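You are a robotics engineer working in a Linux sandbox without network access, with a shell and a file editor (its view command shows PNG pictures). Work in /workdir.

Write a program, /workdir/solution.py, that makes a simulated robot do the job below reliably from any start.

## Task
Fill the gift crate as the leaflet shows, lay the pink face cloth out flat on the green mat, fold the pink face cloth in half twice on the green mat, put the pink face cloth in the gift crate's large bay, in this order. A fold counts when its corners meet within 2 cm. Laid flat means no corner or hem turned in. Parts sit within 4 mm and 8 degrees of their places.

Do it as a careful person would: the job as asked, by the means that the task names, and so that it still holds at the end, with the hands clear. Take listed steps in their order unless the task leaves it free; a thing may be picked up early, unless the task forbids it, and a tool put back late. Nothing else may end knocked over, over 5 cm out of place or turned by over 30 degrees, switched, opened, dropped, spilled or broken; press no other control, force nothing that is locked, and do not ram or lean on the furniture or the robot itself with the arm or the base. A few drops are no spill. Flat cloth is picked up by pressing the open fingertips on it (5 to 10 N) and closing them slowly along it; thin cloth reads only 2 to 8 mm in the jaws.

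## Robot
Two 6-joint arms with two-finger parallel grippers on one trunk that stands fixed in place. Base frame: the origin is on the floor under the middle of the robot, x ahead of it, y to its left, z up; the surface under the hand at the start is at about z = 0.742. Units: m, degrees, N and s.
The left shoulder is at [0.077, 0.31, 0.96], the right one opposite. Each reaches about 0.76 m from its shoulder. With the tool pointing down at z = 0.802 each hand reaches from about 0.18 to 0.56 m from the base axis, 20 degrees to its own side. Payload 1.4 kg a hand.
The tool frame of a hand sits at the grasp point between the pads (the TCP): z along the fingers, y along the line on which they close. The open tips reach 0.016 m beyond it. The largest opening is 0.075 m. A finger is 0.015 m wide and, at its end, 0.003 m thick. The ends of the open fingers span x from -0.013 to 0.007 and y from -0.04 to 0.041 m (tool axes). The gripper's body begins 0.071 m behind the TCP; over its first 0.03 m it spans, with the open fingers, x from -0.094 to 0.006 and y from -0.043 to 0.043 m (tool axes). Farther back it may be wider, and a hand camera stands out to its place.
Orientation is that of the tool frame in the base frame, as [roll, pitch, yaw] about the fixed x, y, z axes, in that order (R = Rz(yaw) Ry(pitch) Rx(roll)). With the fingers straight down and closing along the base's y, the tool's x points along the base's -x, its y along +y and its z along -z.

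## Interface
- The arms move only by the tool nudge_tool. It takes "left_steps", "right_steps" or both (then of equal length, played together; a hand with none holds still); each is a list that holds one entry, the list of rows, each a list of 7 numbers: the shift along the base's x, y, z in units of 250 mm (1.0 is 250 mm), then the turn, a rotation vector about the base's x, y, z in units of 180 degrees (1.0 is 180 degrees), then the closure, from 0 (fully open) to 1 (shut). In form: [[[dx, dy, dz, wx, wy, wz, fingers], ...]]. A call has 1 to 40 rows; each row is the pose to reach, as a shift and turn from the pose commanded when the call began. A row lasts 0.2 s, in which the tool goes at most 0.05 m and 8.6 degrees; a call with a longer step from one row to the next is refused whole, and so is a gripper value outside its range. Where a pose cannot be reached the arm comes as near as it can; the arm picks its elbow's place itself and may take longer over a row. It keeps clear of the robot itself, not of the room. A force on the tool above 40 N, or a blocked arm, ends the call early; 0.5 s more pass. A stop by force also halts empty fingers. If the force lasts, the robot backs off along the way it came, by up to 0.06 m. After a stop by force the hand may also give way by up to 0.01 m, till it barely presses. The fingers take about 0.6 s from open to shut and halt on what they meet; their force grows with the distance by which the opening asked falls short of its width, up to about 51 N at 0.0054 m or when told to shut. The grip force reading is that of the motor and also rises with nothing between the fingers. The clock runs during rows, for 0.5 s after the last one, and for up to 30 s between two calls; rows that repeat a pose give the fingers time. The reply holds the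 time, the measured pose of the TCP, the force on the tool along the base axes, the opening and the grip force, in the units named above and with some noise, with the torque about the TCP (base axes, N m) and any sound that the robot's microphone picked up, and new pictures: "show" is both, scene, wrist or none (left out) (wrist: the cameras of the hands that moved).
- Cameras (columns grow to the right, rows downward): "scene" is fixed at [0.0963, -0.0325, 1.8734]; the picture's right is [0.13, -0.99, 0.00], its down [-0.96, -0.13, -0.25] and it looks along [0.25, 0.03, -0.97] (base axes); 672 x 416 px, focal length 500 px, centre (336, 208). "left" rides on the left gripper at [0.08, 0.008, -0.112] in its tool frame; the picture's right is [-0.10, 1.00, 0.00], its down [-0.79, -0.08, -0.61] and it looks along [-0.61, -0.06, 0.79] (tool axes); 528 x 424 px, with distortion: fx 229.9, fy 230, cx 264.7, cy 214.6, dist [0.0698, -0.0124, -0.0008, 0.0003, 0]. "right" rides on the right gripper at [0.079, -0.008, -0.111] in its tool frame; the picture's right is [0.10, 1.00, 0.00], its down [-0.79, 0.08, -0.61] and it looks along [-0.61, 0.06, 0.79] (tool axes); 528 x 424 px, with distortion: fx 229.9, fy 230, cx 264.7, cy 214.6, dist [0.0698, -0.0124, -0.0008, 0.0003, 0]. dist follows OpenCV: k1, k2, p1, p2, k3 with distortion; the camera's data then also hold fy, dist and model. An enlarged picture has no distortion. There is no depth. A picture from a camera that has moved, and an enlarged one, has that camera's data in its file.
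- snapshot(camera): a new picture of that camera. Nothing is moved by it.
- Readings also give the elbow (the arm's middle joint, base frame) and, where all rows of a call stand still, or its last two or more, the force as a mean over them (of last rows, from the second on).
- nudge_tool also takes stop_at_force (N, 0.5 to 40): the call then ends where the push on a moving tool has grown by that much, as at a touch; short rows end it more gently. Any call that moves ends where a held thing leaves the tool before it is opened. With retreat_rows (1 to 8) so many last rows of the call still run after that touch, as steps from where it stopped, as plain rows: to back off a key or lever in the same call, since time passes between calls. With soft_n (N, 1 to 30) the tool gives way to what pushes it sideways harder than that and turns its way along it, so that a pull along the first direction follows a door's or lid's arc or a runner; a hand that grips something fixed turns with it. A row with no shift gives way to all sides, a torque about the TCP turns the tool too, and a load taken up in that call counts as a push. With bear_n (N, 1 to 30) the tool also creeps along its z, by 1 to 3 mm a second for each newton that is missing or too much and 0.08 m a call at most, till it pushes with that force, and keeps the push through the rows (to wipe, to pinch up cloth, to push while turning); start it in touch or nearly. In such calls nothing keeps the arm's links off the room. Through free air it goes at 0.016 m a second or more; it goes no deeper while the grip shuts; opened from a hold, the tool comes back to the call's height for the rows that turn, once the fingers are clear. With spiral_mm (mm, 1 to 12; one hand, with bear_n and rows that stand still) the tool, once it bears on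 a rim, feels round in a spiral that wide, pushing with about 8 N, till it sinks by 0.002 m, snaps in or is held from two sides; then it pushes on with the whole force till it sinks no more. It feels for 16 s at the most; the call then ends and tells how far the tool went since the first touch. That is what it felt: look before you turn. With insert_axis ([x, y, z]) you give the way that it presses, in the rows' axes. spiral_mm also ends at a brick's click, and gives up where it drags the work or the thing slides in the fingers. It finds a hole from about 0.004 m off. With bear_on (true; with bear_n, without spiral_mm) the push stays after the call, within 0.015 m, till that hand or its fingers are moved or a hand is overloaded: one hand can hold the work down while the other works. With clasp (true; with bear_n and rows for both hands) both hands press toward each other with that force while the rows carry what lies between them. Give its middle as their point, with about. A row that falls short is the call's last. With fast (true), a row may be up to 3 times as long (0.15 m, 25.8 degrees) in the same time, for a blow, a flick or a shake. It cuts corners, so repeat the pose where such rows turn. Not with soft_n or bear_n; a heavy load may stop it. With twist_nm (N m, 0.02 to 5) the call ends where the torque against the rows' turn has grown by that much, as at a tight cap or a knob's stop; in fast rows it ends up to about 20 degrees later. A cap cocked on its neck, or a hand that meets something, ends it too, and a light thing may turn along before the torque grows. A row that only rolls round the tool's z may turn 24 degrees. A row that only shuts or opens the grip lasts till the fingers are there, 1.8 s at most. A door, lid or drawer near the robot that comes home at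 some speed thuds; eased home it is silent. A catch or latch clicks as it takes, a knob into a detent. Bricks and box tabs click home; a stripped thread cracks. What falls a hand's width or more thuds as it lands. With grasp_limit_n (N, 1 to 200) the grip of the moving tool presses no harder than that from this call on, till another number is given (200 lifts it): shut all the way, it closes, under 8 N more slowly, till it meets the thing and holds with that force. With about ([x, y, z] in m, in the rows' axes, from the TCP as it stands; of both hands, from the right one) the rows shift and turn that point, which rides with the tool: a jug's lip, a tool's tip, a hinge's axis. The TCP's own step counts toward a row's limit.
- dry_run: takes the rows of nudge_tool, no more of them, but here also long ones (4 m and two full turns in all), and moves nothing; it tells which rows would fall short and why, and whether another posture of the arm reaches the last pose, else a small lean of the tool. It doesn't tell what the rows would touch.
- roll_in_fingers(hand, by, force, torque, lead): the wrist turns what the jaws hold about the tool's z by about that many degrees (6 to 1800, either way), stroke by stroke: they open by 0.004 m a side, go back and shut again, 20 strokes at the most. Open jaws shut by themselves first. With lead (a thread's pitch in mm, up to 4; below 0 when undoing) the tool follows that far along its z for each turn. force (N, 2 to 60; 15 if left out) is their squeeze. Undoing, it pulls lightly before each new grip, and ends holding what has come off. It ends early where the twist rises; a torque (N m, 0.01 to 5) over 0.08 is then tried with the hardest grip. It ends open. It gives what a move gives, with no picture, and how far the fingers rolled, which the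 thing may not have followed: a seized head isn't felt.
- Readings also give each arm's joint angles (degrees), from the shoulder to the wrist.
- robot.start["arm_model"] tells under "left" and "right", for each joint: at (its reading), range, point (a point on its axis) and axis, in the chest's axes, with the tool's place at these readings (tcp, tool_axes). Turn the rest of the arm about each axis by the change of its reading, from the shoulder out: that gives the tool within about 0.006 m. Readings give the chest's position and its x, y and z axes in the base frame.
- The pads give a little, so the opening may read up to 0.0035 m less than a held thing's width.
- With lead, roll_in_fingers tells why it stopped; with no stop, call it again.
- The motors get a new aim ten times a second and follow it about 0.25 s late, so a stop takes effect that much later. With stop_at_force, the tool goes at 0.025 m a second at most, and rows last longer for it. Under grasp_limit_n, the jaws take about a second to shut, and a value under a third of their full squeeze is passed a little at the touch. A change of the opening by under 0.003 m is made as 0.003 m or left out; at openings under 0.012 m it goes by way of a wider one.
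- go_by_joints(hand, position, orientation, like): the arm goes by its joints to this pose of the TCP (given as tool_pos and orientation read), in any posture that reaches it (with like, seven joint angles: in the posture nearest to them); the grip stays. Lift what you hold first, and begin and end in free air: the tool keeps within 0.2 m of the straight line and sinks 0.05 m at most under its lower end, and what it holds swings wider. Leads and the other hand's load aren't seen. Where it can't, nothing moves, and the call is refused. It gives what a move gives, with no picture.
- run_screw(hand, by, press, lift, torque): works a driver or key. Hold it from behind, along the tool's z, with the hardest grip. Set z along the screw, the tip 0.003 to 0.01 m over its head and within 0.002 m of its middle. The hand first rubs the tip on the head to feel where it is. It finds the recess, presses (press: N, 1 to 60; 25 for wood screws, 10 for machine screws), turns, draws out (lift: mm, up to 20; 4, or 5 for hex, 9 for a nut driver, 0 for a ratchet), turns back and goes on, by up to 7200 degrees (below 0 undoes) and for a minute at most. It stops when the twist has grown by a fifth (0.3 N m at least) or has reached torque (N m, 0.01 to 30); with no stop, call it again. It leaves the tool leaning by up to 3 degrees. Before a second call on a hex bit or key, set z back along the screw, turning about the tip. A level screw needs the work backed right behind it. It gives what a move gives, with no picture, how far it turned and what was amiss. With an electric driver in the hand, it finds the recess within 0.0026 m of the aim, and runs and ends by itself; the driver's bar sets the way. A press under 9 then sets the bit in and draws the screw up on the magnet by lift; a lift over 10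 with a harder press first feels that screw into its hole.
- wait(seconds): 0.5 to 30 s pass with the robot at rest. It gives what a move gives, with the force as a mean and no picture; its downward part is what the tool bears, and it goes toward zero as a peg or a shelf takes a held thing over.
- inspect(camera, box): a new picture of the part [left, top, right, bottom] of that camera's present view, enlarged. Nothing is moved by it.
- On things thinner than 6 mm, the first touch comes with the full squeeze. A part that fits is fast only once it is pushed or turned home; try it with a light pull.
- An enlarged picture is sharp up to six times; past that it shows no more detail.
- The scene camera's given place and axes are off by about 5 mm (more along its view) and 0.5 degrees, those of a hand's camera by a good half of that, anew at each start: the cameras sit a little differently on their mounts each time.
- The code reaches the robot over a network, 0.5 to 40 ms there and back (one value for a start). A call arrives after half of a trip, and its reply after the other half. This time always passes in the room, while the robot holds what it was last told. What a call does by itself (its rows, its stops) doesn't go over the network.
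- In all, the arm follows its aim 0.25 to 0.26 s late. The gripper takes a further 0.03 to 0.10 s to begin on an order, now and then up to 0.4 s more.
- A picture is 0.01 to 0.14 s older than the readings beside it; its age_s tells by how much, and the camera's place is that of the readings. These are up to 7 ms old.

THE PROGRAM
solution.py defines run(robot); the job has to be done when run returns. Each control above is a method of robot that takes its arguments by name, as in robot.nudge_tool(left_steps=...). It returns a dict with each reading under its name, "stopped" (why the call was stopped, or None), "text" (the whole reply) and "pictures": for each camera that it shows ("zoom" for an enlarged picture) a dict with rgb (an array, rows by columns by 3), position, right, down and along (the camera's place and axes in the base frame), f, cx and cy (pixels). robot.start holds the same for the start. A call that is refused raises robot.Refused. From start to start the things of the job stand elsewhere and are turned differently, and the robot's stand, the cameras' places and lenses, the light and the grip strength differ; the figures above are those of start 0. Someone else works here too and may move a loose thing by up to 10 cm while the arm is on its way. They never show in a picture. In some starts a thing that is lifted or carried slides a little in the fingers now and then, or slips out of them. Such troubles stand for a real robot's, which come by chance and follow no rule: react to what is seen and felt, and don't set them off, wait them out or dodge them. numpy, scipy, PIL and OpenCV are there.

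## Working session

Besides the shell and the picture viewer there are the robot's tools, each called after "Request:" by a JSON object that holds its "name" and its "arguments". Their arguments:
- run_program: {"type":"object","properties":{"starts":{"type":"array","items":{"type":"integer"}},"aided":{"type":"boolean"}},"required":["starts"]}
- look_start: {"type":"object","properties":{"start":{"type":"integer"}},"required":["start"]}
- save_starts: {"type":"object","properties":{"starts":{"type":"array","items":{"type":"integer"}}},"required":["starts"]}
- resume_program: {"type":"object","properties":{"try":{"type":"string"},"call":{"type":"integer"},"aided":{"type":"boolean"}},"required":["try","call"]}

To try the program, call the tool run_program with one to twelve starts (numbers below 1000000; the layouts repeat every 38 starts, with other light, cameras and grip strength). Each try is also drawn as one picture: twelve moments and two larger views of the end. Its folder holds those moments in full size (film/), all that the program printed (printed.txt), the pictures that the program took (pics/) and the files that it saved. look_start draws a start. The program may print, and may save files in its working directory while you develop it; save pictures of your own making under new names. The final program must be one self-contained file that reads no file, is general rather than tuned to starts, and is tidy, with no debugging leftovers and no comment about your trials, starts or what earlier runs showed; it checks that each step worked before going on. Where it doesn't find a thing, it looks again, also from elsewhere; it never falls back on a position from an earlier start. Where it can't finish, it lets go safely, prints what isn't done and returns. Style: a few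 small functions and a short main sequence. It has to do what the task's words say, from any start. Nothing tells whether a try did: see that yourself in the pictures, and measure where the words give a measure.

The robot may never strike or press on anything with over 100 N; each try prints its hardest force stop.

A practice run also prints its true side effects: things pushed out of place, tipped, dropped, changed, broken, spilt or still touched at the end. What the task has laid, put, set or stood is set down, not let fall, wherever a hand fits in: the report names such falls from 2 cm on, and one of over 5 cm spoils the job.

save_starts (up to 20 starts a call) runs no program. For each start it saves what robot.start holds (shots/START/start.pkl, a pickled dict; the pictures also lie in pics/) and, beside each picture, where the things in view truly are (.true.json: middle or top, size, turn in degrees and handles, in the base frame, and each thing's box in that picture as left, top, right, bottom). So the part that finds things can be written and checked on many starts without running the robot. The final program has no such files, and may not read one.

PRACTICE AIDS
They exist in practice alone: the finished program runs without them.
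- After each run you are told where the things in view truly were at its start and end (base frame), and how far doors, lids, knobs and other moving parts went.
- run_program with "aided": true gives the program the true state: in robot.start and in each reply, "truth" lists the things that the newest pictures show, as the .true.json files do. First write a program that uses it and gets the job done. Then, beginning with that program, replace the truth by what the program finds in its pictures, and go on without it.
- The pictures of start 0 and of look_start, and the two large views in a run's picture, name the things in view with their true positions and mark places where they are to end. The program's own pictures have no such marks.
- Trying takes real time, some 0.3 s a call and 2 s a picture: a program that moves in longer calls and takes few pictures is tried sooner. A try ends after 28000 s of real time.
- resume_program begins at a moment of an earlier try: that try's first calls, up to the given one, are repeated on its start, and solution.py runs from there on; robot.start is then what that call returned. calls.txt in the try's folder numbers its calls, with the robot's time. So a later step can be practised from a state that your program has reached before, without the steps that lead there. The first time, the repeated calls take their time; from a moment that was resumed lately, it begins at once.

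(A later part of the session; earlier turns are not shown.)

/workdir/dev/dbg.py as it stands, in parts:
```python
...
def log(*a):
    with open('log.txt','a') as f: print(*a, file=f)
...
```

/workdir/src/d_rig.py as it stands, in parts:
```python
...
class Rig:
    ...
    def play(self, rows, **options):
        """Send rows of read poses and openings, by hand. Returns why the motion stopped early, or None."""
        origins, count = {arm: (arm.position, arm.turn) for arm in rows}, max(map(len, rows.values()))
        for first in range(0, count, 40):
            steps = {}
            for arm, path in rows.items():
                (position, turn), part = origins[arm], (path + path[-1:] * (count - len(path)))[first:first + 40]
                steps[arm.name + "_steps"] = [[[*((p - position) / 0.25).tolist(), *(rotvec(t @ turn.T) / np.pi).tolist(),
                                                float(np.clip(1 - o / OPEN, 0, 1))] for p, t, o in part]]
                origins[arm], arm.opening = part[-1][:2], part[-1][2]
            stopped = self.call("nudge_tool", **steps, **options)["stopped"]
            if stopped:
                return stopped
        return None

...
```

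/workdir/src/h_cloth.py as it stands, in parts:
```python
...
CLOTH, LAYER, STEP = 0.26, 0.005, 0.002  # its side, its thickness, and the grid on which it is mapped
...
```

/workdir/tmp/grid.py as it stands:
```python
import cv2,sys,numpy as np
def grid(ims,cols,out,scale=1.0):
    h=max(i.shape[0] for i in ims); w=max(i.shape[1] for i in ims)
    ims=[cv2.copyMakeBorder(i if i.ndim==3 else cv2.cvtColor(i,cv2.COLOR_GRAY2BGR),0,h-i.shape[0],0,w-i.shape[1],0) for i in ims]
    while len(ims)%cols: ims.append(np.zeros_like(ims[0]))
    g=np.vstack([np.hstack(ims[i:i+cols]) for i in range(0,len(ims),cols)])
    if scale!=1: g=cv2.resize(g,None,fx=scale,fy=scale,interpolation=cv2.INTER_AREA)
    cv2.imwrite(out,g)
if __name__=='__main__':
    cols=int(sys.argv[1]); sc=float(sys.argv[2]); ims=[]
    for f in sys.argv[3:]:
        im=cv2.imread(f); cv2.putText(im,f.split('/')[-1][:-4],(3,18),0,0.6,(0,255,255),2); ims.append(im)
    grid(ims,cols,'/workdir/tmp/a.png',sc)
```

Request:
{"name": "run_program", "arguments": {"starts": [5,1,23,14,33,13,17,2], "aided": true}}

```text
start 5: the program ran to its end; ended at 678 s after 366 calls; force stops 0; side effects: none; picture: runs/039_start5/film.png
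truly, at the start (base frame, m): soap dish middle [0.307, 0.153, 0.753], turned -20.0 degrees; round soap middle [0.422, 0.217, 0.752], turned 49.0 degrees; bath oil vial middle [0.338, 0.242, 0.776], turned 86.0 degrees; salt jar middle [0.566, 0.221, 0.773], turned 124.0 degrees; pink face cloth middle [0.436, -0.08, 0.763], its own corners [[0.425, -0.007, 0.746], [0.382, -0.103, 0.745], [0.491, -0.207, 0.745], [0.482, 0.011, 0.747]], 34% lying open; green mat top [0.433, -0.075, 0.742], turned 90.0 degrees; gift crate's large bay top [0.452, -0.4, 0.745], turned 90.0 degrees; green cap middle [0.311, 0.309, 0.753], turned -90.0 degrees; yellow cap middle [0.353, 0.309, 0.753], turned -90.0 degrees; pink cap middle [0.394, 0.309, 0.753], turned -90.0 degrees; pink cap middle [0.311, 0.35, 0.753], turned -90.0 degrees; yellow cap middle [0.353, 0.35, 0.753], turned -90.0 degrees; green cap middle [0.394, 0.35, 0.753], turned -90.0 degrees; cap tray middle [0.353, 0.35, 0.744], turned -90.0 degrees; yellow cap middle [0.311, 0.392, 0.753], turned -90.0 degrees; green cap middle [0.353, 0.392, 0.753], turned -90.0 degrees
truly, at the end (base frame, m): soap dish middle [0.307, 0.153, 0.753], turned -20.0 degrees; round soap middle [0.422, 0.217, 0.752], turned 49.0 degrees; bath oil vial middle [0.338, 0.242, 0.776], turned 86.0 degrees; salt jar middle [0.566, 0.221, 0.773], turned 124.0 degrees; pink face cloth middle [0.455, -0.35, 0.762], its own corners [[0.379, -0.366, 0.766], [0.379, -0.385, 0.749], [0.381, -0.385, 0.754], [0.383, -0.388, 0.76]], 21% lying open; green mat top [0.433, -0.075, 0.742], turned 90.0 degrees; gift crate's large bay top [0.453, -0.398, 0.745], turned 90.0 degrees; lavender soap middle [0.368, -0.595, 0.752], turned -86.0 degrees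; yellow cap middle [0.311, 0.392, 0.753], turned -90.0 degrees; green cap middle [0.353, 0.392, 0.753], turned -90.0 degrees; gift crate middle [0.409, -0.398, 0.756], turned -90.0 degrees; pink cap middle [0.311, 0.35, 0.753], turned -90.0 degrees; brown soap box left front ear middle [0.322, -0.709, 0.741], turned to 0.0 degrees (shut 90.0, open 0.0); pink cap middle [0.394, 0.392, 0.753], turned -90.0 degrees; yellow cap middle [0.353, 0.35, 0.753], turned -90.0 degrees; lip balm display middle [0.463, 0.55, 0.782], turned -90.0 degrees
truly, parts that move: brown soap box left front ear turns from 90 (shut) to 0 (open) degrees: 0 at the start, 0 to 0 on the way, 0 at the end; brown soap box left side turns from 90 (shut) to 0 (open) degrees: 0 at the start, 0 to 0 on the way, 0 at the end; brown soap box inner wall turns from 90 (shut) to 0 (open) degrees: 0 at the start, 0 to 0 on the way, 0 at the end; brown soap box front wall turns from 90 (shut) to 0 (open) degrees: -0 at the start, -0 to -0 on the way, -0 at the end; brown soap box left back ear turns from 90 (shut) to 0 (open) degrees: 0 at the start, 0 to 0 on the way, 0 at the end; brown soap box wall top turns from 90 (shut) to 0 (open) degrees: 0 at the start, 0 to 0 on the way, 0 at the end
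EXC Trouble('the cloth was not found') ['run:2013', 'see_cloth:1544']

start 1: the program ran to its end; ended at 2297 s after 1059 calls; force stops 0; side effects: none; picture: runs/039_start1/film.png
truly, at the start (base frame, m): soap dish middle [0.284, 0.406, 0.751], turned 164.0 degrees; round soap middle [0.631, 0.337, 0.752], turned 53.0 degrees; bath oil vial middle [0.45, 0.37, 0.776], turned 106.0 degrees; salt jar middle [0.522, 0.416, 0.773], turned -43.0 degrees; pink face cloth middle [0.4, 0.176, 0.764], its own corners [[0.397, 0.252, 0.748], [0.355, 0.16, 0.745], [0.445, 0.049, 0.745], [0.462, 0.257, 0.747]], 32% lying open; green mat top [0.383, 0.125, 0.742], turned 90.0 degrees; gift crate's large bay top [0.402, -0.2, 0.745], turned 90.0 degrees; pink cap middle [0.344, 0.509, 0.753], turned -90.0 degrees; yellow cap middle [0.303, 0.509, 0.753], turned -90.0 degrees; green cap middle [0.262, 0.509, 0.753], turned -90.0 degrees; gift crate middle [0.358, -0.2, 0.756], turned -90.0 degrees; display sign middle [0.458, 0.55, 0.78], turned -90.0 degrees; green cap middle [0.344, 0.55, 0.753], turned -90.0 degrees; yellow cap middle [0.303, 0.55, 0.753], turned -90.0 degrees; cap tray middle [0.303, 0.55, 0.744], turned -90.0 degrees; pink cap middle [0.262, 0.55, 0.753], turned -90.0 degrees
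truly, at the end (base frame, m): soap dish middle [0.284, 0.406, 0.751], turned 164.0 degrees; round soap middle [0.631, 0.337, 0.752], turned 53.0 degrees; bath oil vial middle [0.45, 0.37, 0.776], turned 106.0 degrees; salt jar middle [0.522, 0.416, 0.773], turned -43.0 degrees; pink face cloth middle [0.403, -0.19, 0.762], its own corners [[0.349, -0.25, 0.752], [0.34, -0.245, 0.748], [0.339, -0.242, 0.77], [0.35, -0.25, 0.758]], 24% lying open; green mat top [0.383, 0.125, 0.742], turned 90.0 degrees; gift crate's large bay top [0.402, -0.199, 0.745], turned 90.0 degrees; gift crate middle [0.358, -0.199, 0.756], turned -90.0 degrees; charcoal soap middle [0.428, -0.4, 0.752], turned -95.0 degrees; pink cap middle [0.262, 0.55, 0.753], turned -90.0 degrees; green cap middle [0.262, 0.509, 0.753], turned -90.0 degrees; yellow cap middle [0.262, 0.591, 0.753], turned -90.0 degrees; yellow cap middle [0.303, 0.55, 0.753], turned -90.0 degrees; yellow cap middle [0.303, 0.509, 0.753], turned -90.0 degrees; green cap middle [0.303, 0.591, 0.753], turned -90.0 degrees; cap tray middle [0.303, 0.55, 0.744], turned -90.0 degrees
truly, parts that move: brown soap box inner wall turns from 90 (shut) to 0 (open) degrees: 0 at the start, 0 to 0 on the way, 0 at the end; brown soap box left side turns from 90 (shut) to 0 (open) degrees: 0 at the start, 0 to 0 on the way, 0 at the end; brown soap box left back ear turns from 90 (shut) to 0 (open) degrees: 0 at the start, 0 to 0 on the way, 0 at the end; brown soap box right side turns from 90 (shut) to 0 (open) degrees: 0 at the start, 0 to 0 on the way, 0 at the end; brown soap box back wall turns from 90 (shut) to 0 (open) degrees: -0 at the start, -0 to -0 on the way, -0 at the end; brown soap box left lid wing turns from 90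 (shut) to 0 (open) degrees: 0 at the start, 0 to 0 on the way, 0 at the end; brown soap box right back ear turns from 90 (shut) to 0 (open) degrees: 0 at the start, 0 to 0 on the way, 0 at the end; brown soap box lid turns from 90 (shut) to 0 (open) degrees: 0 at the start, 0 to 0 on the way, 0 at the end

start 23: the program ran to its end; ended at 1328 s after 676 calls; force stops 0; side effects: none; picture: runs/039_start23/film.png
truly, at the start (base frame, m): soap dish middle [0.228, 0.139, 0.751], turned -101.0 degrees; round soap middle [0.514, 0.202, 0.752], turned 40.0 degrees; bath oil vial middle [0.424, 0.142, 0.776], turned 58.0 degrees; salt jar middle [0.566, 0.107, 0.773], turned 82.0 degrees; pink face cloth middle [0.359, -0.088, 0.761], its own corners [[0.335, -0.013, 0.751], [0.302, -0.114, 0.745], [0.419, -0.215, 0.745], [0.399, 0.002, 0.749]], 36% lying open; green mat top [0.333, -0.125, 0.742], turned 90.0 degrees; gift crate's large bay top [0.352, -0.45, 0.745], turned 90.0 degrees; pink cap middle [0.294, 0.341, 0.753], turned -90.0 degrees; green cap middle [0.253, 0.341, 0.753], turned -90.0 degrees; lip balm display middle [0.363, 0.5, 0.782], turned -90.0 degrees; yellow cap middle [0.212, 0.341, 0.753], turned -90.0 degrees; green cap middle [0.294, 0.3, 0.753], turned -90.0 degrees; yellow cap middle [0.253, 0.3, 0.753], turned -90.0 degrees; display sign middle [0.408, 0.3, 0.78], turned -90.0 degrees; pink cap middle [0.212, 0.3, 0.753], turned -90.0 degrees; cap tray middle [0.253, 0.3, 0.744], turned -90.0 degrees
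truly, at the end (base frame, m): soap dish middle [0.228, 0.139, 0.751], turned -101.0 degrees; round soap middle [0.514, 0.202, 0.752], turned 40.0 degrees; bath oil vial middle [0.424, 0.142, 0.776], turned 58.0 degrees; salt jar middle [0.566, 0.107, 0.773], turned 82.0 degrees; pink face cloth middle [0.351, -0.436, 0.761], its own corners [[0.288, -0.491, 0.748], [0.294, -0.493, 0.767], [0.296, -0.495, 0.76], [0.299, -0.498, 0.751]], 25% lying open; green mat top [0.333, -0.125, 0.742], turned 90.0 degrees; gift crate's large bay top [0.352, -0.45, 0.745], turned 90.0 degrees; gift crate middle [0.308, -0.45, 0.756], turned -90.0 degrees; lavender soap middle [0.268, -0.645, 0.752], turned -86.0 degrees; charcoal soap middle [0.378, -0.65, 0.752], turned -95.0 degrees; mint lip balm middle [0.272, 0.654, 0.776], turned -40.0 degrees; rose lip balm middle [0.318, 0.654, 0.776], turned -40.0 degrees; lip balm display middle [0.363, 0.5, 0.782], turned -90.0 degrees; honey lip balm middle [0.272, 0.7, 0.776], turned -90.0 degrees; honey lip balm middle [0.364, 0.654, 0.776], turned 10.0 degrees; brown soap box left side middle [0.316, -0.759, 0.741], turned to 0.0 degrees (shut 90.0, open 0.0)
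truly, parts that move: brown soap box left side turns from 90 (shut) to 0 (open) degrees: 0 at the start, 0 to 0 on the way, 0 at the end; brown soap box left front ear turns from 90 (shut) to 0 (open) degrees: 0 at the start, 0 to 0 on the way, 0 at the end; brown soap box left back ear turns from 90 (shut) to 0 (open) degrees: 0 at the start, 0 to 0 on the way, 0 at the end; brown soap box front wall turns from 90 (shut) to 0 (open) degrees: -0 at the start, -0 to -0 on the way, -0 at the end; brown soap box wall top turns from 90 (shut) to 0 (open) degrees: 0 at the start, 0 to 0 on the way, 0 at the end; brown soap box inner wall turns from 90 (shut) to 0 (open) degrees: 0 at the start, 0 to 0 on the way, 0 at the end; brown soap box left lid wing turns from 90 (shut) to 0 (open) degrees: 0 at the start, 0 to 0 on the way, 0 at the end

start 14: the program ran to its end; ended at 2197 s after 1069 calls; force stops 0; side effects: none; picture: runs/039_start14/film.png
truly, at the start (base frame, m): soap dish middle [0.356, 0.192, 0.753], turned -3.0 degrees; round soap middle [0.636, 0.268, 0.752], turned -169.0 degrees; bath oil vial middle [0.466, 0.24, 0.776], turned -80.0 degrees; salt jar middle [0.329, 0.283, 0.773], turned -90.0 degrees; pink face cloth middle [0.448, 0.005, 0.763], its own corners [[0.437, 0.08, 0.748], [0.395, -0.017, 0.745], [0.501, -0.124, 0.745], [0.498, 0.094, 0.747]], 34% lying open; green mat top [0.433, -0.025, 0.742], turned 90.0 degrees; gift crate's large bay top [0.452, -0.35, 0.745], turned 90.0 degrees; yellow cap middle [0.353, 0.359, 0.753], turned -90.0 degrees; pink cap middle [0.394, 0.359, 0.753], turned -90.0 degrees; green cap middle [0.312, 0.359, 0.753], turned -90.0 degrees; yellow cap middle [0.353, 0.4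, 0.753], turned -90.0 degrees; green cap middle [0.394, 0.4, 0.753], turned -90.0 degrees; pink cap middle [0.312, 0.4, 0.753], turned -90.0 degrees; cap tray middle [0.353, 0.4, 0.744], turned -90.0 degrees; gift crate middle [0.408, -0.35, 0.756], turned -90.0 degrees; display sign middle [0.508, 0.4, 0.78], turned -90.0 degrees
truly, at the end (base frame, m): soap dish middle [0.356, 0.192, 0.753], turned -3.0 degrees; round soap middle [0.636, 0.268, 0.752], turned -169.0 degrees; bath oil vial middle [0.466, 0.24, 0.776], turned -80.0 degrees; salt jar middle [0.329, 0.283, 0.773], turned -90.0 degrees; pink face cloth middle [0.449, -0.345, 0.762], its own corners [[0.388, -0.404, 0.749], [0.4, -0.4, 0.785], [0.405, -0.408, 0.777], [0.406, -0.411, 0.753]], 26% lying open; green mat top [0.433, -0.025, 0.742], turned 90.0 degrees; gift crate's large bay top [0.453, -0.35, 0.745], turned 90.0 degrees; gift crate middle [0.409, -0.35, 0.756], turned -90.0 degrees; charcoal soap middle [0.478, -0.55, 0.752], turned -95.0 degrees; yellow cap middle [0.312, 0.441, 0.753], turned -90.0 degrees; green cap middle [0.353, 0.441, 0.753], turned -90.0 degrees; pink cap middle [0.312, 0.4, 0.753], turned -90.0 degrees; yellow cap middle [0.353, 0.4, 0.753], turned -90.0 degrees; pink cap middle [0.394, 0.441, 0.753], turned -90.0 degrees; green cap middle [0.312, 0.359, 0.753], turned -90.0 degrees; cap tray middle [0.353, 0.4, 0.744], turned -90.0 degrees
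truly, parts that move: brown soap box left front ear turns from 90 (shut) to 0 (open) degrees: 0 at the start, 0 to 0 on the way, 0 at the end; brown soap box left side turns from 90 (shut) to 0 (open) degrees: 0 at the start, 0 to 0 on the way, 0 at the end; brown soap box inner wall turns from 90 (shut) to 0 (open) degrees: 0 at the start, 0 to 0 on the way, 0 at the end; brown soap box wall top turns from 90 (shut) to 0 (open) degrees: 0 at the start, 0 to 0 on the way, 0 at the end; brown soap box front wall turns from 90 (shut) to 0 (open) degrees: -0 at the start, -0 to -0 on the way, -0 at the end; brown soap box left back ear turns from 90 (shut) to 0 (open) degrees: 0 at the start, 0 to 0 on the way, 0 at the end; brown soap box back wall turns from 90 (shut) to 0 (open) degrees: -0 at the start, -0 to -0 on the way, -0 at the end; brown soap box right front ear turns from 90 (shut) to 0 (open) degrees: 0 at the start, 0 to 0 on the way, 0 at the end

start 33: the program ran to its end; ended at 908 s after 508 calls; force stops 0; side effects: none; picture: runs/039_start33/film.png
truly, at the start (base frame, m): soap dish middle [0.242, -0.017, 0.751], turned 75.0 degrees; round soap middle [0.348, -0.019, 0.752], turned -78.0 degrees; bath oil vial middle [0.686, -0.092, 0.776], turned 169.0 degrees; salt jar middle [0.489, 0.018, 0.773], turned 175.0 degrees; pink face cloth middle [0.404, -0.218, 0.763], its own corners [[0.381, -0.143, 0.751], [0.354, -0.247, 0.745], [0.472, -0.34, 0.745], [0.444, -0.123, 0.747]], 34% lying open; green mat top [0.383, -0.275, 0.742], turned 90.0 degrees; gift crate's large bay top [0.402, -0.6, 0.745], turned 90.0 degrees; lip balm display middle [0.413, 0.35, 0.782], turned -90.0 degrees; mint lip balm middle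 [0.322, 0.504, 0.776], turned -40.0 degrees; rose lip balm middle [0.368, 0.504, 0.776], turned -40.0 degrees; green cap middle [0.303, 0.191, 0.753], turned -90.0 degrees; pink cap middle [0.344, 0.191, 0.753], turned -90.0 degrees; yellow cap middle [0.262, 0.191, 0.753], turned -90.0 degrees; honey lip balm middle [0.414, 0.504, 0.776], turned 10.0 degrees; honey lip balm middle [0.322, 0.55, 0.776], turned -90.0 degrees; yellow cap middle [0.303, 0.15, 0.753], turned -90.0 degrees
truly, at the end (base frame, m): soap dish middle [0.242, -0.017, 0.751], turned 75.0 degrees; round soap middle [0.348, -0.019, 0.752], turned -78.0 degrees; bath oil vial middle [0.686, -0.092, 0.776], turned 169.0 degrees; salt jar middle [0.489, 0.018, 0.773], turned 175.0 degrees; pink face cloth middle [0.406, -0.594, 0.76], its own corners [[0.34, -0.644, 0.754], [0.321, -0.635, 0.748], [0.331, -0.624, 0.772], [0.342, -0.643, 0.759]], 26% lying open; green mat top [0.383, -0.275, 0.742], turned 90.0 degrees; gift crate's large bay top [0.402, -0.602, 0.745], turned 90.0 degrees; gift crate middle [0.358, -0.602, 0.756], turned -90.0 degrees; honey lip balm middle [0.322, 0.55, 0.776], turned -90.0 degrees; mint lip balm middle [0.322, 0.504, 0.776], turned -40.0 degrees; lavender soap middle [0.318, -0.795, 0.752], turned -86.0 degrees; rose lip balm middle [0.368, 0.504, 0.776], turned -40.0 degrees; honey lip balm middle [0.368, 0.596, 0.776], turned -40.0 degrees; charcoal soap middle [0.428, -0.8, 0.752], turned -95.0 degrees; filling block middle [0.368, 0.55, 0.75], turned -90.0 degrees; rose lip balm middle [0.414, 0.55, 0.776], turned 10.0 degrees
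truly, parts that move: brown soap box left side turns from 90 (shut) to 0 (open) degrees: 0 at the start, 0 to 0 on the way, 0 at the end

start 13: the program ran to its end; ended at 1346 s after 675 calls; force stops 0; side effects: none; picture: runs/039_start13/film.png
truly, at the start (base frame, m): soap dish middle [0.196, 0.313, 0.753], turned 130.0 degrees; round soap middle [0.33, 0.342, 0.752], turned 73.0 degrees; bath oil vial middle [0.426, 0.308, 0.776], turned 99.0 degrees; salt jar middle [0.512, 0.381, 0.773], turned 44.0 degrees; pink face cloth middle [0.343, 0.135, 0.763], its own corners [[0.346, 0.21, 0.751], [0.288, 0.128, 0.745], [0.366, 0.0, 0.745], [0.409, 0.211, 0.747]], 34% lying open; green mat top [0.333, 0.075, 0.742], turned 90.0 degrees; gift crate's large bay top [0.352, -0.25, 0.745], turned 90.0 degrees; pink cap middle [0.212, 0.5, 0.753], turned -90.0 degrees; yellow cap middle [0.212, 0.541, 0.753], turned -90.0 degrees; yellow cap middle [0.253, 0.5, 0.753], turned -90.0 degrees; green cap middle [0.253, 0.541, 0.753], turned -90.0 degrees; green cap middle [0.212, 0.459, 0.753], turned -90.0 degrees; yellow cap middle [0.253, 0.459, 0.753], turned -90.0 degrees; green cap middle [0.294, 0.5, 0.753], turned -90.0 degrees; pink cap middle [0.294, 0.541, 0.753], turned -90.0 degrees; cap tray middle [0.253, 0.5, 0.744], turned -90.0 degrees
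truly, at the end (base frame, m): soap dish middle [0.196, 0.313, 0.753], turned 130.0 degrees; round soap middle [0.33, 0.342, 0.752], turned 73.0 degrees; bath oil vial middle [0.426, 0.308, 0.776], turned 99.0 degrees; salt jar middle [0.512, 0.381, 0.773], turned 44.0 degrees; pink face cloth middle [0.35, -0.244, 0.759], its own corners [[0.285, -0.287, 0.774], [0.277, -0.315, 0.748], [0.294, -0.302, 0.754], [0.289, -0.295, 0.76]], 28% lying open; green mat top [0.333, 0.075, 0.742], turned 90.0 degrees; gift crate's large bay top [0.352, -0.25, 0.745], turned 90.0 degrees; gift crate middle [0.308, -0.25, 0.756], turned -90.0 degrees; lavender soap middle [0.268, -0.445, 0.752], turned -86.0 degrees; yellow cap middle [0.212, 0.541, 0.753], turned -90.0 degrees; green cap middle [0.253, 0.541, 0.753], turned -90.0 degrees; pink cap middle [0.212, 0.5, 0.753], turned -90.0 degrees; yellow cap middle [0.253, 0.5, 0.753], turned -90.0 degrees; pink cap middle [0.294, 0.541, 0.753], turned -90.0 degrees; green cap middle [0.294, 0.5, 0.753], turned -90.0 degrees; green cap middle [0.212, 0.459, 0.753], turned -90.0 degrees
truly, parts that move: brown soap box left back ear turns from 90 (shut) to 0 (open) degrees: 0 at the start, 0 to 0 on the way, 0 at the end; brown soap box left front ear turns from 90 (shut) to 0 (open) degrees: 0 at the start, 0 to 0 on the way, 0 at the end; brown soap box left side turns from 90 (shut) to 0 (open) degrees: 0 at the start, 0 to 0 on the way, 0 at the end; brown soap box front wall turns from 90 (shut) to 0 (open) degrees: -0 at the start, -0 to -0 on the way, -0 at the end; brown soap box inner wall turns from 90 (shut) to 0 (open) degrees: 0 at the start, 0 to 0 on the way, 0 at the end; brown soap box back wall turns from 90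 (shut) to 0 (open) degrees: -0 at the start, -0 to -0 on the way, -0 at the end; brown soap box left lid wing turns from 90 (shut) to 0 (open) degrees: 0 at the start, 0 to 0 on the way, 0 at the end; brown soap box lid turns from 90 (shut) to 0 (open) degrees: 0 at the start, 0 to 0 on the way, 0 at the end

start 17: the program ran to its end; ended at 1645 s after 831 calls; force stops 0; side effects: none; picture: runs/039_start17/film.png
truly, at the start (base frame, m): soap dish middle [0.352, 0.176, 0.751], turned 83.0 degrees; round soap middle [0.468, 0.21, 0.752], turned -113.0 degrees; bath oil vial middle [0.755, 0.208, 0.776], turned -47.0 degrees; salt jar middle [0.564, 0.199, 0.773], turned -94.0 degrees; pink face cloth middle [0.503, -0.048, 0.763], its own corners [[0.476, 0.022, 0.745], [0.451, -0.079, 0.745], [0.579, -0.167, 0.745], [0.528, 0.049, 0.746]], 35% lying open; green mat top [0.483, -0.075, 0.742], turned 90.0 degrees; gift crate's large bay top [0.502, -0.4, 0.745], turned 90.0 degrees; yellow cap middle [0.362, 0.391, 0.753], turned -90.0 degrees; pink cap middle [0.362, 0.35, 0.753], turned -90.0 degrees; green cap middle [0.403, 0.391, 0.753], turned -90.0 degrees; green cap middle [0.362, 0.309, 0.753], turned -90.0 degrees; yellow cap middle [0.403, 0.35, 0.753], turned -90.0 degrees; cap tray middle [0.403, 0.35, 0.744], turned -90.0 degrees; pink cap middle [0.444, 0.391, 0.753], turned -90.0 degrees; yellow cap middle [0.403, 0.309, 0.753], turned -90.0 degrees; gift crate middle [0.458, -0.4, 0.756], turned -90.0 degrees
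truly, at the end (base frame, m): soap dish middle [0.352, 0.177, 0.752], turned 83.0 degrees; round soap middle [0.468, 0.21, 0.752], turned -113.0 degrees; bath oil vial middle [0.755, 0.208, 0.776], turned -47.0 degrees; salt jar middle [0.564, 0.199, 0.773], turned -94.0 degrees; pink face cloth middle [0.509, -0.403, 0.761], its own corners [[0.433, -0.443, 0.764], [0.449, -0.457, 0.757], [0.455, -0.452, 0.776], [0.445, -0.445, 0.788]], 26% lying open; green mat top [0.483, -0.075, 0.742], turned 90.0 degrees; gift crate's large bay top [0.502, -0.4, 0.745], turned 90.0 degrees; gift crate middle [0.458, -0.4, 0.756], turned -90.0 degrees; charcoal soap middle [0.528, -0.6, 0.752], turned -95.0 degrees; brown soap box left side middle [0.466, -0.709, 0.741], turned to 0.0 degrees (shut 90.0, open 0.0); yellow cap middle [0.362, 0.391, 0.753], turned -90.0 degrees; mint lip balm middle [0.422, 0.704, 0.776], turned -40.0 degrees; green cap middle [0.403, 0.391, 0.753], turned -90.0 degrees; brown soap box left back ear middle [0.559, -0.709, 0.741], turned to 0.0 degrees (shut 90.0, open 0.0); pink cap middle [0.362, 0.35, 0.753], turned -90.0 degrees; honey lip balm middle [0.422, 0.75, 0.776], turned -90.0 degrees
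truly, parts that move: brown soap box left front ear turns from 90 (shut) to 0 (open) degrees: 0 at the start, 0 to 0 on the way, 0 at the end; brown soap box left side turns from 90 (shut) to 0 (open) degrees: 0 at the start, 0 to 0 on the way, 0 at the end; brown soap box inner wall turns from 90 (shut) to 0 (open) degrees: 0 at the start, 0 to 0 on the way, 0 at the end; brown soap box wall top turns from 90 (shut) to 0 (open) degrees: 0 at the start, 0 to 0 on the way, 0 at the end; brown soap box front wall turns from 90 (shut) to 0 (open) degrees: -0 at the start, -0 to -0 on the way, -0 at the end; brown soap box left back ear turns from 90 (shut) to 0 (open) degrees: 0 at the start, 0 to 0 on the way, 0 at the end

start 2: the program ran to its end; ended at 1768 s after 854 calls; force stops 0; side effects: none; picture: runs/039_start2/film.png
truly, at the start (base frame, m): soap dish middle [0.269, 0.235, 0.751], turned -95.0 degrees; round soap middle [0.424, 0.265, 0.752], turned 165.0 degrees; bath oil vial middle [0.642, 0.263, 0.776], turned -52.0 degrees; salt jar middle [0.502, 0.147, 0.775], turned 175.0 degrees; pink face cloth middle [0.422, -0.064, 0.763], its own corners [[0.433, -0.005, 0.749], [0.367, -0.071, 0.745], [0.44, -0.207, 0.745], [0.489, 0.005, 0.746]], 33% lying open; green mat top [0.433, -0.025, 0.742], turned 90.0 degrees; gift crate's large bay top [0.452, -0.35, 0.745], turned 90.0 degrees; yellow cap middle [0.312, 0.441, 0.753], turned -90.0 degrees; pink cap middle [0.312, 0.4, 0.753], turned -90.0 degrees; green cap middle [0.353, 0.441, 0.753], turned -90.0 degrees; yellow cap middle [0.353, 0.4, 0.753], turned -90.0 degrees; green cap middle [0.312, 0.359, 0.753], turned -90.0 degrees; cap tray middle [0.353, 0.4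, 0.744], turned -90.0 degrees; pink cap middle [0.394, 0.441, 0.753], turned -90.0 degrees; yellow cap middle [0.353, 0.359, 0.753], turned -90.0 degrees; green cap middle [0.394, 0.4, 0.753], turned -90.0 degrees
truly, at the end (base frame, m): soap dish middle [0.269, 0.235, 0.751], turned -95.0 degrees; round soap middle [0.424, 0.265, 0.752], turned 165.0 degrees; bath oil vial middle [0.642, 0.263, 0.776], turned -52.0 degrees; salt jar middle [0.502, 0.147, 0.775], turned 175.0 degrees; pink face cloth middle [0.449, -0.34, 0.762], its own corners [[0.403, -0.395, 0.749], [0.391, -0.391, 0.748], [0.383, -0.392, 0.772], [0.398, -0.398, 0.761]], 26% lying open; green mat top [0.433, -0.025, 0.742], turned 90.0 degrees; gift crate's large bay top [0.452, -0.349, 0.745], turned 90.0 degrees; gift crate middle [0.408, -0.349, 0.756], turned -90.0 degrees; lavender soap middle [0.368, -0.545, 0.752], turned -86.0 degrees; charcoal soap middle [0.478, -0.55, 0.752], turned -95.0 degrees; yellow cap middle [0.312, 0.441, 0.753], turned -90.0 degrees; green cap middle [0.353, 0.441, 0.753], turned -90.0 degrees; pink cap middle [0.312, 0.4, 0.753], turned -90.0 degrees; brown soap box left front ear middle [0.321, -0.659, 0.741], turned to 0.0 degrees (shut 90.0, open 0.0); brown soap box left side middle [0.416, -0.659, 0.741], turned to 0.0 degrees (shut 90.0, open 0.0); yellow cap middle [0.353, 0.4, 0.753], turned -90.0 degrees
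truly, parts that move: brown soap box left side turns from 90 (shut) to 0 (open) degrees: 0 at the start, 0 to 0 on the way, 0 at the end; brown soap box inner wall turns from 90 (shut) to 0 (open) degrees: 0 at the start, 0 to 0 on the way, 0 at the end; brown soap box wall top turns from 90 (shut) to 0 (open) degrees: 0 at the start, 0 to 0 on the way, 0 at the end; brown soap box front wall turns from 90 (shut) to 0 (open) degrees: -0 at the start, -0 to -0 on the way, -0 at the end; brown soap box left back ear turns from 90 (shut) to 0 (open) degrees: 0 at the start, 0 to 0 on the way, 0 at the end; brown soap box left front ear turns from 90 (shut) to 0 (open) degrees: 0 at the start, 0 to 0 on the way, 0 at the end
```

```bash
cd /workdir
cat > tmp/S <<'E'
#!/usr/bin/env python3
import sys,glob,re
for d in sorted(glob.glob(f'/workdir/runs/{sys.argv[1]}_start*')):
    print('==',d.split('start')[1]); line=''
    for l in open(d+'/log.txt'):
        if m:=re.search(r'^ *(\d+) +\d+ CLOTH ([\d.]+) *(FLAT)?.*open [\d.]+ top [\d.]+ (.*)',l):
            o=re.sub(r' c1\[.*?\]','',m[4]); a=float(m[2])
            line+=f' @{m[1]} A{a:.2f}'+(' FLAT' if m[3] else ''); off=o
        elif m:=re.search(r'STACK (\d) \S+ spread (\d+) true (\d+)',l): line+=f' s{m[2]}/{m[3]}'
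        elif m:=re.search(r'^STAGE (-?\d)',l):
            line+=f' S{m[1]}'
            if int(m[1])>=2 or ' s' in line[-14:]: print(line,off); line=''
            else: line+=';'
        elif l.startswith(' shut'): line+=' g'+'/'.join(re.findall(r'gap([\d.]+)',l))
        elif 'TEXT' in l and 'left the tool' not in l: line+=' !'+(re.search(r'meet the (\w+)|can.t take|force',l) or ['?'])[0].split()[-1]
        elif 'TUNE' in l: line+=' '+'='.join(l.split()[1:])
        elif 'scoop' in l: line+=' sc'+l.split()[-1]
        elif 'film shake' in l: line+='~'
        elif 'moved' in l: line+=' MOVED'
    print(line)
E
chmod +x tmp/S; tmp/S 039
```

```text
== 1
 @22 A0.31 S0; g5.3/3.0 @55 A1.03 S0; g3.8/4.2 @88 A1.02 S0; g4.6/3.8 @123 A0.98 S0; g4.2/3.4 @157 A0.98 S0; g4.6/4.2 @191 A0.97 S0; g4.6/4.2 @224 A1.01 S0; g4.2/3.4 @260 A1.00 S0; g3.8/3.4 @296 A0.95 S0; g4.2/4.2 @329 A0.97 S0; g4.2/4.2 @362 A0.98 S0; g4.2/3.8 @396 A0.98 S0; g4.6/4.2 @429 A1.04 FLAT S1; g3.8/3.8 !robot !robot @466 A0.55 s24/15 s13/17 S2 30[4,-17] 21[15,0] 01[-19,267] 32[-30,250]
 g6.8 @517 A0.28 s18/17 S3 30[-1,-4] 21[11,-1] 01[10,14] 32[-2,11] MAX 17
 aside=-0.02 sc30 g11.8 @562 A0.25 s9/17 S4 30[0,-2] 21[10,-14] 01[6,-5] 32[-4,7] MAX 17
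 g12.9 @599 A0.25 g12.9 @625 A0.24 g12.5 @651 A0.23 g8.0 @676 A0.22 g12.9 @701 A0.22 g14.1 @727 A0.22 g10.3 @752 A0.21 g8.7~~ @782 A0.35 S0; g4.2/0.0 @812 A0.37 S0; g4.9/6.8 @847 A0.46 S0; g6.1/4.6 @880 A0.67 S0; g4.2/2.7 @915 A1.06 FLAT S1; g5.7/3.4 @954 A0.55 s10/11 s16/17 S2 30[-20,254] 21[-20,266] 01[11,-1] 32[11,-13]
 g5.7 @1005 A0.27 s9/12 S3 30[1,1] 21[2,7] 01[10,-2] 32[9,-8] MAX 12
 aside=0.0 sc30 g11.0 @1049 A0.24 s9/14 S4 30[1,0] 21[-1,3] 01[9,-5] 32[11,-8] MAX 14

== 13
 @29 A0.32 S0; g4.1/2.9 @63 A1.06 FLAT S1; g3.6/3.4 !robot @100 A0.53 s11/8 s15/17 S2 30[4,-17] 21[7,-3] 01[15,267] 32[12,253]
 g6.9 @151 A0.27 s12/11 S3 30[-1,-10] 21[4,-4] 01[10,3] 32[5,-3] MAX 11
 aside=0.0 sc30 g10.1 @192 A0.26 s14/16 S4 30[5,-13] 21[3,-9] 01[0,7] 32[2,3] MAX 16
 g11.8 @225 A0.24 g8.5 @253 A0.24 g9.2 !? @278 A0.23 g8.0 @304 A0.23 g8.0 @330 A0.21 g8.3~~ @361 A0.31 S0; g8.5/6.2 @395 A0.36 S0; g3.8/3.9 @430 A0.66 S0; g3.6/0.0 @462 A0.68 S0; g4.1/6.2 @497 A1.00 S0; !? g3.9/3.6 @532 A1.04 FLAT S1; g3.8/3.5 !robot @570 A0.55 s21/19 !robot s13/14 S2 30[3,-14] 21[19,-2] 01[-12,268] 32[-28,256]
 g7.6 @622 A0.27 s10/16 S3 30[0,-4] 21[16,-3] 01[9,4] 32[-7,3] MAX 16
 aside=0.0 sc30 g10.9 @665 A0.27 s28/29 S4 30[4,-8] 21[17,13] 01[8,28] 32[-5,7] MAX 29

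== 14
 @22 A0.34 S0; g5.3/3.1 @55 A1.06 FLAT S1; g4.2/3.6 @92 A0.54 s7/4 s10/14 S2 30[9,-11] 21[4,-2] 01[-5,265] 32[0,256]
 g8.4 @144 A0.27 s17/21 S3 30[14,-15] 21[2,-1] 01[0,10] 32[12,-4] MAX 21
 aside=0.0 sc30 g13.4 @186 A0.23 s16/22 S4 30[15,-16] 21[-9,1] 01[-13,13] 32[11,-4] MAX 22
 g11.5 @219 A0.23 g11.2 @243 A0.21 g8.4 @266 A0.21 g10.6 @290 A0.21 g10.1 @313 A0.20 g8.7 @338 A0.20 g11.8 @361 A0.20 g10.1 @385 A0.18 g12.9 @409 A0.18 g11.5 @433 A0.19 S0; g11.8~~ @464 A0.28 S0; g11.5 @489 A0.28 S0; g9.0 @514 A0.29 S0; g10.1 @540 A0.28 S0; g11.5 @566 A0.29 S0; g11.2 @593 A0.29 S0; g9.5 @619 A0.29 S0; g10.1 @644 A0.29 S0; g9.5~~ @674 A0.31 S0; g3.6/6.4 @710 A0.39 S-1; g7.3 @735 A0.44 g6.7 @760 A0.50 g4.5~~ @789 A0.40 S0; g4.5/11.5 @820 A0.40 S0; g4.5/4.5 @856 A0.93 S0; g3.6/3.9 @891 A1.01 S0; g4.2/4.2 @926 A1.04 FLAT S1; g3.6/4.2 @964 A0.55 s23/21 s9/12 S2 30[21,-3] 21[0,-12] 01[-13,-268] 32[8,-259]
 g7.3 @1016 A0.28 s18/19 S3 30[18,-3] 21[2,-8] 01[-12,-15] 32[4,-10] MAX 19
 aside=-0.02 sc30 g11.8 @1059 A0.26 s15/19 S4 30[18,-7] 21[5,-8] 01[-12,-4] 32[1,-3] MAX 19

== 17
 @22 A0.34 S0; g4.1/3.1 @57 A1.07 FLAT S1; g3.7/3.4 @96 A0.53 s7/5 s10/15 S2 30[-2,-15] 21[5,-2] 01[11,264] 32[4,251]
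 g6.8 @150 A0.26 s16/16 S3 30[-2,-7] 21[2,-2] 01[6,-8] 32[2,-13] MAX 16
 aside=-0.02 sc30 g10.9 @188 A0.25 s14/17 S4 30[2,-10] 21[-5,0] 01[0,-6] 32[7,-16] MAX 17
 g10.5 @218 A0.25 g16.0 @240 A0.25 g13.3 @259 A0.26 g11.6 @280 A0.25 g10.9 @300 A0.24 g9.5 @322 A0.23 g9.2 @347 A0.20 g9.5~~ @380 A0.27 S0; g8.2 @406 A0.28 S0; g8.8/8.5 @442 A0.29 @457 A0.31 S0; g6.5/4.4 @493 A0.48 @508 A0.47 S0; g3.7/4.4 @542 A0.51 S-1; g4.8~~ @571 A0.32 S0; g6.5/3.7 @606 A0.60 @621 A0.60 S0; g3.7/3.7 @656 A1.03 S0; g4.1/3.7 @691 A1.06 FLAT S1; !take g4.8/3.7 @730 A0.56 s26/24 s2/16 S2 30[8,267] 21[-8,253] 01[-24,0] 32[-8,14]
 g6.5 @783 A0.28 s19/22 S3 30[11,14] 21[-1,9] 01[-21,1] 32[-9,6] MAX 22
 aside=0.0 sc30 g10.5 @821 A0.26 s19/24 S4 30[12,-2] 21[6,5] 01[-16,14] 32[-10,7] MAX 24

== 2
 @22 A0.33 S0; g4.5/2.9 @55 A1.06 FLAT S1; g4.0/3.2 @93 A0.54 s12/9 s1/12 S2 30[2,-12] 21[9,-2] 01[-10,266] 32[-17,256]
 g8.6 @147 A0.27 s13/11 S3 30[5,-10] 21[5,-2] 01[3,9] 32[3,1] MAX 11
 aside=0.0 sc30 g11.2 @189 A0.24 s15/22 S4 30[9,-13] 21[-9,0] 01[-17,14] 32[1,1] MAX 22
 g11.3 @222 A0.24 g11.9 @244 A0.22 g11.9 @267 A0.21 g10.3 @289 A0.20 g10.3 @311 A0.18 g9.2 @333 A0.17 g8.5~~ @363 A0.36 S0; g4.0/5.9 @397 A0.35 S0; g4.5/5.0 @430 A0.40 S0; g8.5/5.0 @463 A0.40 S-1; g8.3 @488 A0.41 g8.6 @514 A0.42 g8.8 @539 A0.42 g8.8 @564 A0.42 g8.3 @589 A0.42 g8.8 @616 A0.43 g6.8~~ @645 A0.46 S0; g4.3/2.2 @678 A0.78 S0; g3.8/3.8 @713 A1.06 FLAT S1; g4.1/3.8 @750 A0.56 s11/12 s17/18 S2 30[0,256] 21[-1,267] 01[12,-2] 32[13,-13]
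 g7.0 @803 A0.27 s10/16 S3 30[-1,4] 21[0,8] 01[12,-3] 32[11,-7] MAX 16
 aside=-0.02 sc30 g11.0 @844 A0.24 s13/20 S4 30[-5,-3] 21[-8,-1] 01[12,-4] 32[15,-6] MAX 20

== 23
 @22 A0.36 S0; g5.0/3.2 @57 A1.08 FLAT S1; g4.0/4.0 !robot @96 A0.54 s8/7 s12/13 S2 30[6,-12] 21[7,-1] 01[-2,267] 32[-3,256]
 g8.4 @148 A0.26 s9/10 S3 30[3,-8] 21[4,-2] 01[-3,5] 32[-4,-1] MAX 10
 aside=-0.02 sc30 g11.0 @185 A0.25 s12/9 S4 30[6,-6] 21[0,-4] 01[-9,-3] 32[-3,-5] MAX 9
 g11.6 @218 A0.21 g13.2 @241 A0.21 g8.4 @265 A0.21 g13.2 @290 A0.20 g11.4 @313 A0.19 g8.8 @337 A0.19 g9.6 @360 A0.19 g9.4~~ @391 A0.34 S0; g5.6/7.0 @425 A0.45 @440 A0.46 @455 A0.46 S0; g4.2/5.2 @489 A0.84 @504 A0.84 S0; g3.2/3.8 @538 A1.07 FLAT S1; g3.8/3.8 @577 A0.55 s20/19 s9/12 S2 30[18,-7] 21[2,-12] 01[-11,-266] 32[5,-261]
 g8.0 @629 A0.27 s14/16 S3 30[14,-8] 21[3,-6] 01[-9,-3] 32[2,-5] MAX 16
 aside=-0.02 sc30 g10.4 @666 A0.26 s8/13 S4 30[11,-7] 21[2,-2] 01[-6,2] 32[3,-3] MAX 13

== 33
 @26 A0.34 S0; g4.3/2.0 @61 A1.06 FLAT S1; g3.5/3.5 !robot @99 A0.54 s8/9 s14/16 S2 30[4,-15] 21[9,-1] 01[17,258] 32[12,244]
 g9.0 @146 A0.26 s8/11 S3 30[1,-7] 21[6,-2] 01[-2,5] 32[-7,0] MAX 11
 aside=0.0 sc18 g10.9 @183 A0.24 s27/27 S4 30[7,-14] 21[6,-13] 01[-13,6] 32[-12,5] MAX 27
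 g10.1 @212 A0.24 g12.1 @232 A0.23 g11.3 @253 A0.24 g10.1 @272 A0.23 g4.3~~ @304 A0.39 S0; g5.9/3.9 @340 A0.57 S0; g4.3/3.5 @375 A1.06 FLAT S1; !take g3.5/5.5 !robot @414 A0.55 s12/13 s18/18 S2 30[22,255] 21[23,264] 01[12,-5] 32[11,-14]
 g7.4 @461 A0.27 s10/16 S3 30[4,-3] 21[5,5] 01[10,-4] 32[9,-12] MAX 16
 aside=-0.02 sc18 g10.9 !take @498 A0.27 s13/22 S4 30[2,1] 21[10,11] 01[19,-9] 32[11,-19] MAX 22

== 5
 @22 A0.33 S0; g4.2/2.9 @55 A1.07 FLAT S1; g4.2/3.4 @94 A0.54 s11/9 s13/15 S2 30[4,-14] 21[8,-5] 01[5,266] 32[1,257]
 g7.6 @146 A0.27 s12/14 S3 30[5,-12] 21[5,-6] 01[-3,6] 32[-3,0] MAX 14
 aside=0.0 sc30 g11.4 @187 A0.22 s18/22 S4 30[6,-16] 21[1,-2] 01[-12,16] 32[-7,2] MAX 22
 g9.9 @220 A0.22 g8.3 @243 A0.20 g9.5 @266 A0.19 g10.0 @290 A0.17 g8.9 @313 A0.16 g9.5 @336 A0.15 @351 A0.08 @366 A0.08
```

```bash
cd /workdir; grep -h "slid" runs/039_start*/log.txt | tr '\n' ';' | sed 's/ slid //g'; echo; grep -h "robot's body" runs/039_start*/log.txt | sed -e 's/nudge_tool//; s/out of reach, approached as far as the arm can: //g; s/the arm would meet the robot.s body; //g' | cut -c1-170; grep CLOTH runs/039_start1/log.txt | sed -n 2,13p | cut -c1-150; python3 tmp/grid.py 6 0.8 $(ls runs/039_start1/c*.png | sed -n 2,13p)
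```

```text
l [5,1] true [6,4];r [-2,2] true [0,1];l [-3,12] true [-7,4];l [6,-3] true [6,-1];r [10,-3] true [12,-5];l [-4,4] true [-2,2];l [5,-6] true [-1,-8];r [11,-6] true [16,-9];l [-4,6] true [-1,3];l [11,8] true [7,6];r [-5,4] true [0,2];l [-4,12] true [0,2];l [5,-4] true [5,-1];r [7,-3] true [9,-3];r [0,4] true [-1,4];l [-3,-2] true [-2,1];r [5,-1] true [6,-2];r [-1,13] true [-3,7];l [13,2] true [15,3];r [7,0] true [9,2];r [0,2] true [-2,3];l [-3,-3] true [-2,-4];r [7,-1] true [10,-1];r [-2,10] true [-3,7];l [2,-5] true [6,1];r [10,-3] true [8,1];r [-1,2] true [-5,5];l [6,0] true [8,6];r [6,0] true [4,4];r [-3,6] true [-6,8];l [7,-1] true [7,-1];r [9,1] true [9,1];r [-2,3] true [-2,3];l [11,5] true [12,7];r [3,-3] true [4,-1];r [-3,5] true [-3,6];l [3,-11] true [9,-14];r [1,1] true [3,2];r [-2,0] true [0,0];l [9,-3] true [10,-4];r [4,0] true [7,0];r [-1,7] true [-2,7];l [5,-1] true [6,0];r [7,-2] true [10,-1];r [-2,7] true [-2,6];
  TEXT 450  left hand row 3 (row 3: short by 0.013 m and 0.0 degrees)
  TEXT 452  left hand row 1 (row 1: short by 0.034 m and 0.0 degrees)
  TEXT 84  left hand row 2 (row 2: short by 0.013 m and 0.0 degrees) | right hand row 2 (row 2: short by 0.011 m and 0.0 degrees)
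  TEXT 554  left hand row 1 (row 1: short by 0.005 m and 0.0 degrees)
  TEXT 587  left hand row 16 (row 16: short by 0.0 m and 7.0 degrees)
  TEXT 80  left hand row 2 (row 2: short by 0.01 m and 0.0 degrees) | right hand row 2 (row 2: short by 0.01 m and 0.0 degrees)
  TEXT 83  left hand row 2 (row 2: short by 0.011 m and 0.0 degrees) | right hand row 2 (row 2: short by 0.015 m and 0.0 degrees)
  TEXT 398  right hand row 1 (row 1: short by 0.015 m and 0.0 degrees)
 55   118 CLOTH 1.026  [264,260,243,269] [362,370] mid [12,-12] | open 0.98 top 0.764 d [267,369,242,262,361,263]
 88   192 CLOTH 1.024  [264,262,247,257] [359,370] mid [20,-30] | open 0.97 top 0.764 d [263,373,244,263,360,265]
123   275 CLOTH 0.985  [239,255,261,264] [352,367] mid [10,-20] | open 0.94 top 0.769 d [266,369,260,237,353,258]
157   358 CLOTH 0.982  [251,257,241,265] [359,358] mid [13,-18] | open 0.94 top 0.765 d [267,359,240,250,360,260]
191   434 CLOTH 0.975  [250,256,241,263] [356,359] mid [17,-22] | open 0.92 top 0.765 d [268,361,239,249,358,259]
224   515 CLOTH 1.006  [265,263,244,259] [360,369] mid [27,-25] | open 0.97 top 0.763 d [263,371,242,265,361,266]
260   604 CLOTH 1.001  [248,262,252,266] [363,365] mid [10,-17] | open 0.96 top 0.765 d [267,366,254,247,363,261]
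296   704 CLOTH 0.952  [238,260,246,264] [356,358] mid [13,-18] | open 0.9 top 0.769 d [268,359,246,236,357,262]
329   780 CLOTH 0.971  [240,262,248,264] [362,356] mid [13,-25] | open 0.92 top 0.768 d [268,359,246,240,363,264]
362   858 CLOTH 0.980  [246,258,250,264] [364,356] mid [13,-31] | open 0.94 top 0.766 d [268,359,248,246,365,261]
396   936 CLOTH 0.977  [248,260,244,265] [364,356] mid [11,-27] | open 0.93 top 0.765 d [268,358,243,249,365,261]
429  1019 CLOTH 1.040 FLAT [257,260,267,265] [370,372] mid [1,-25] | open 0.99 top 0.759 d [268,372,266,255,371,262]
```

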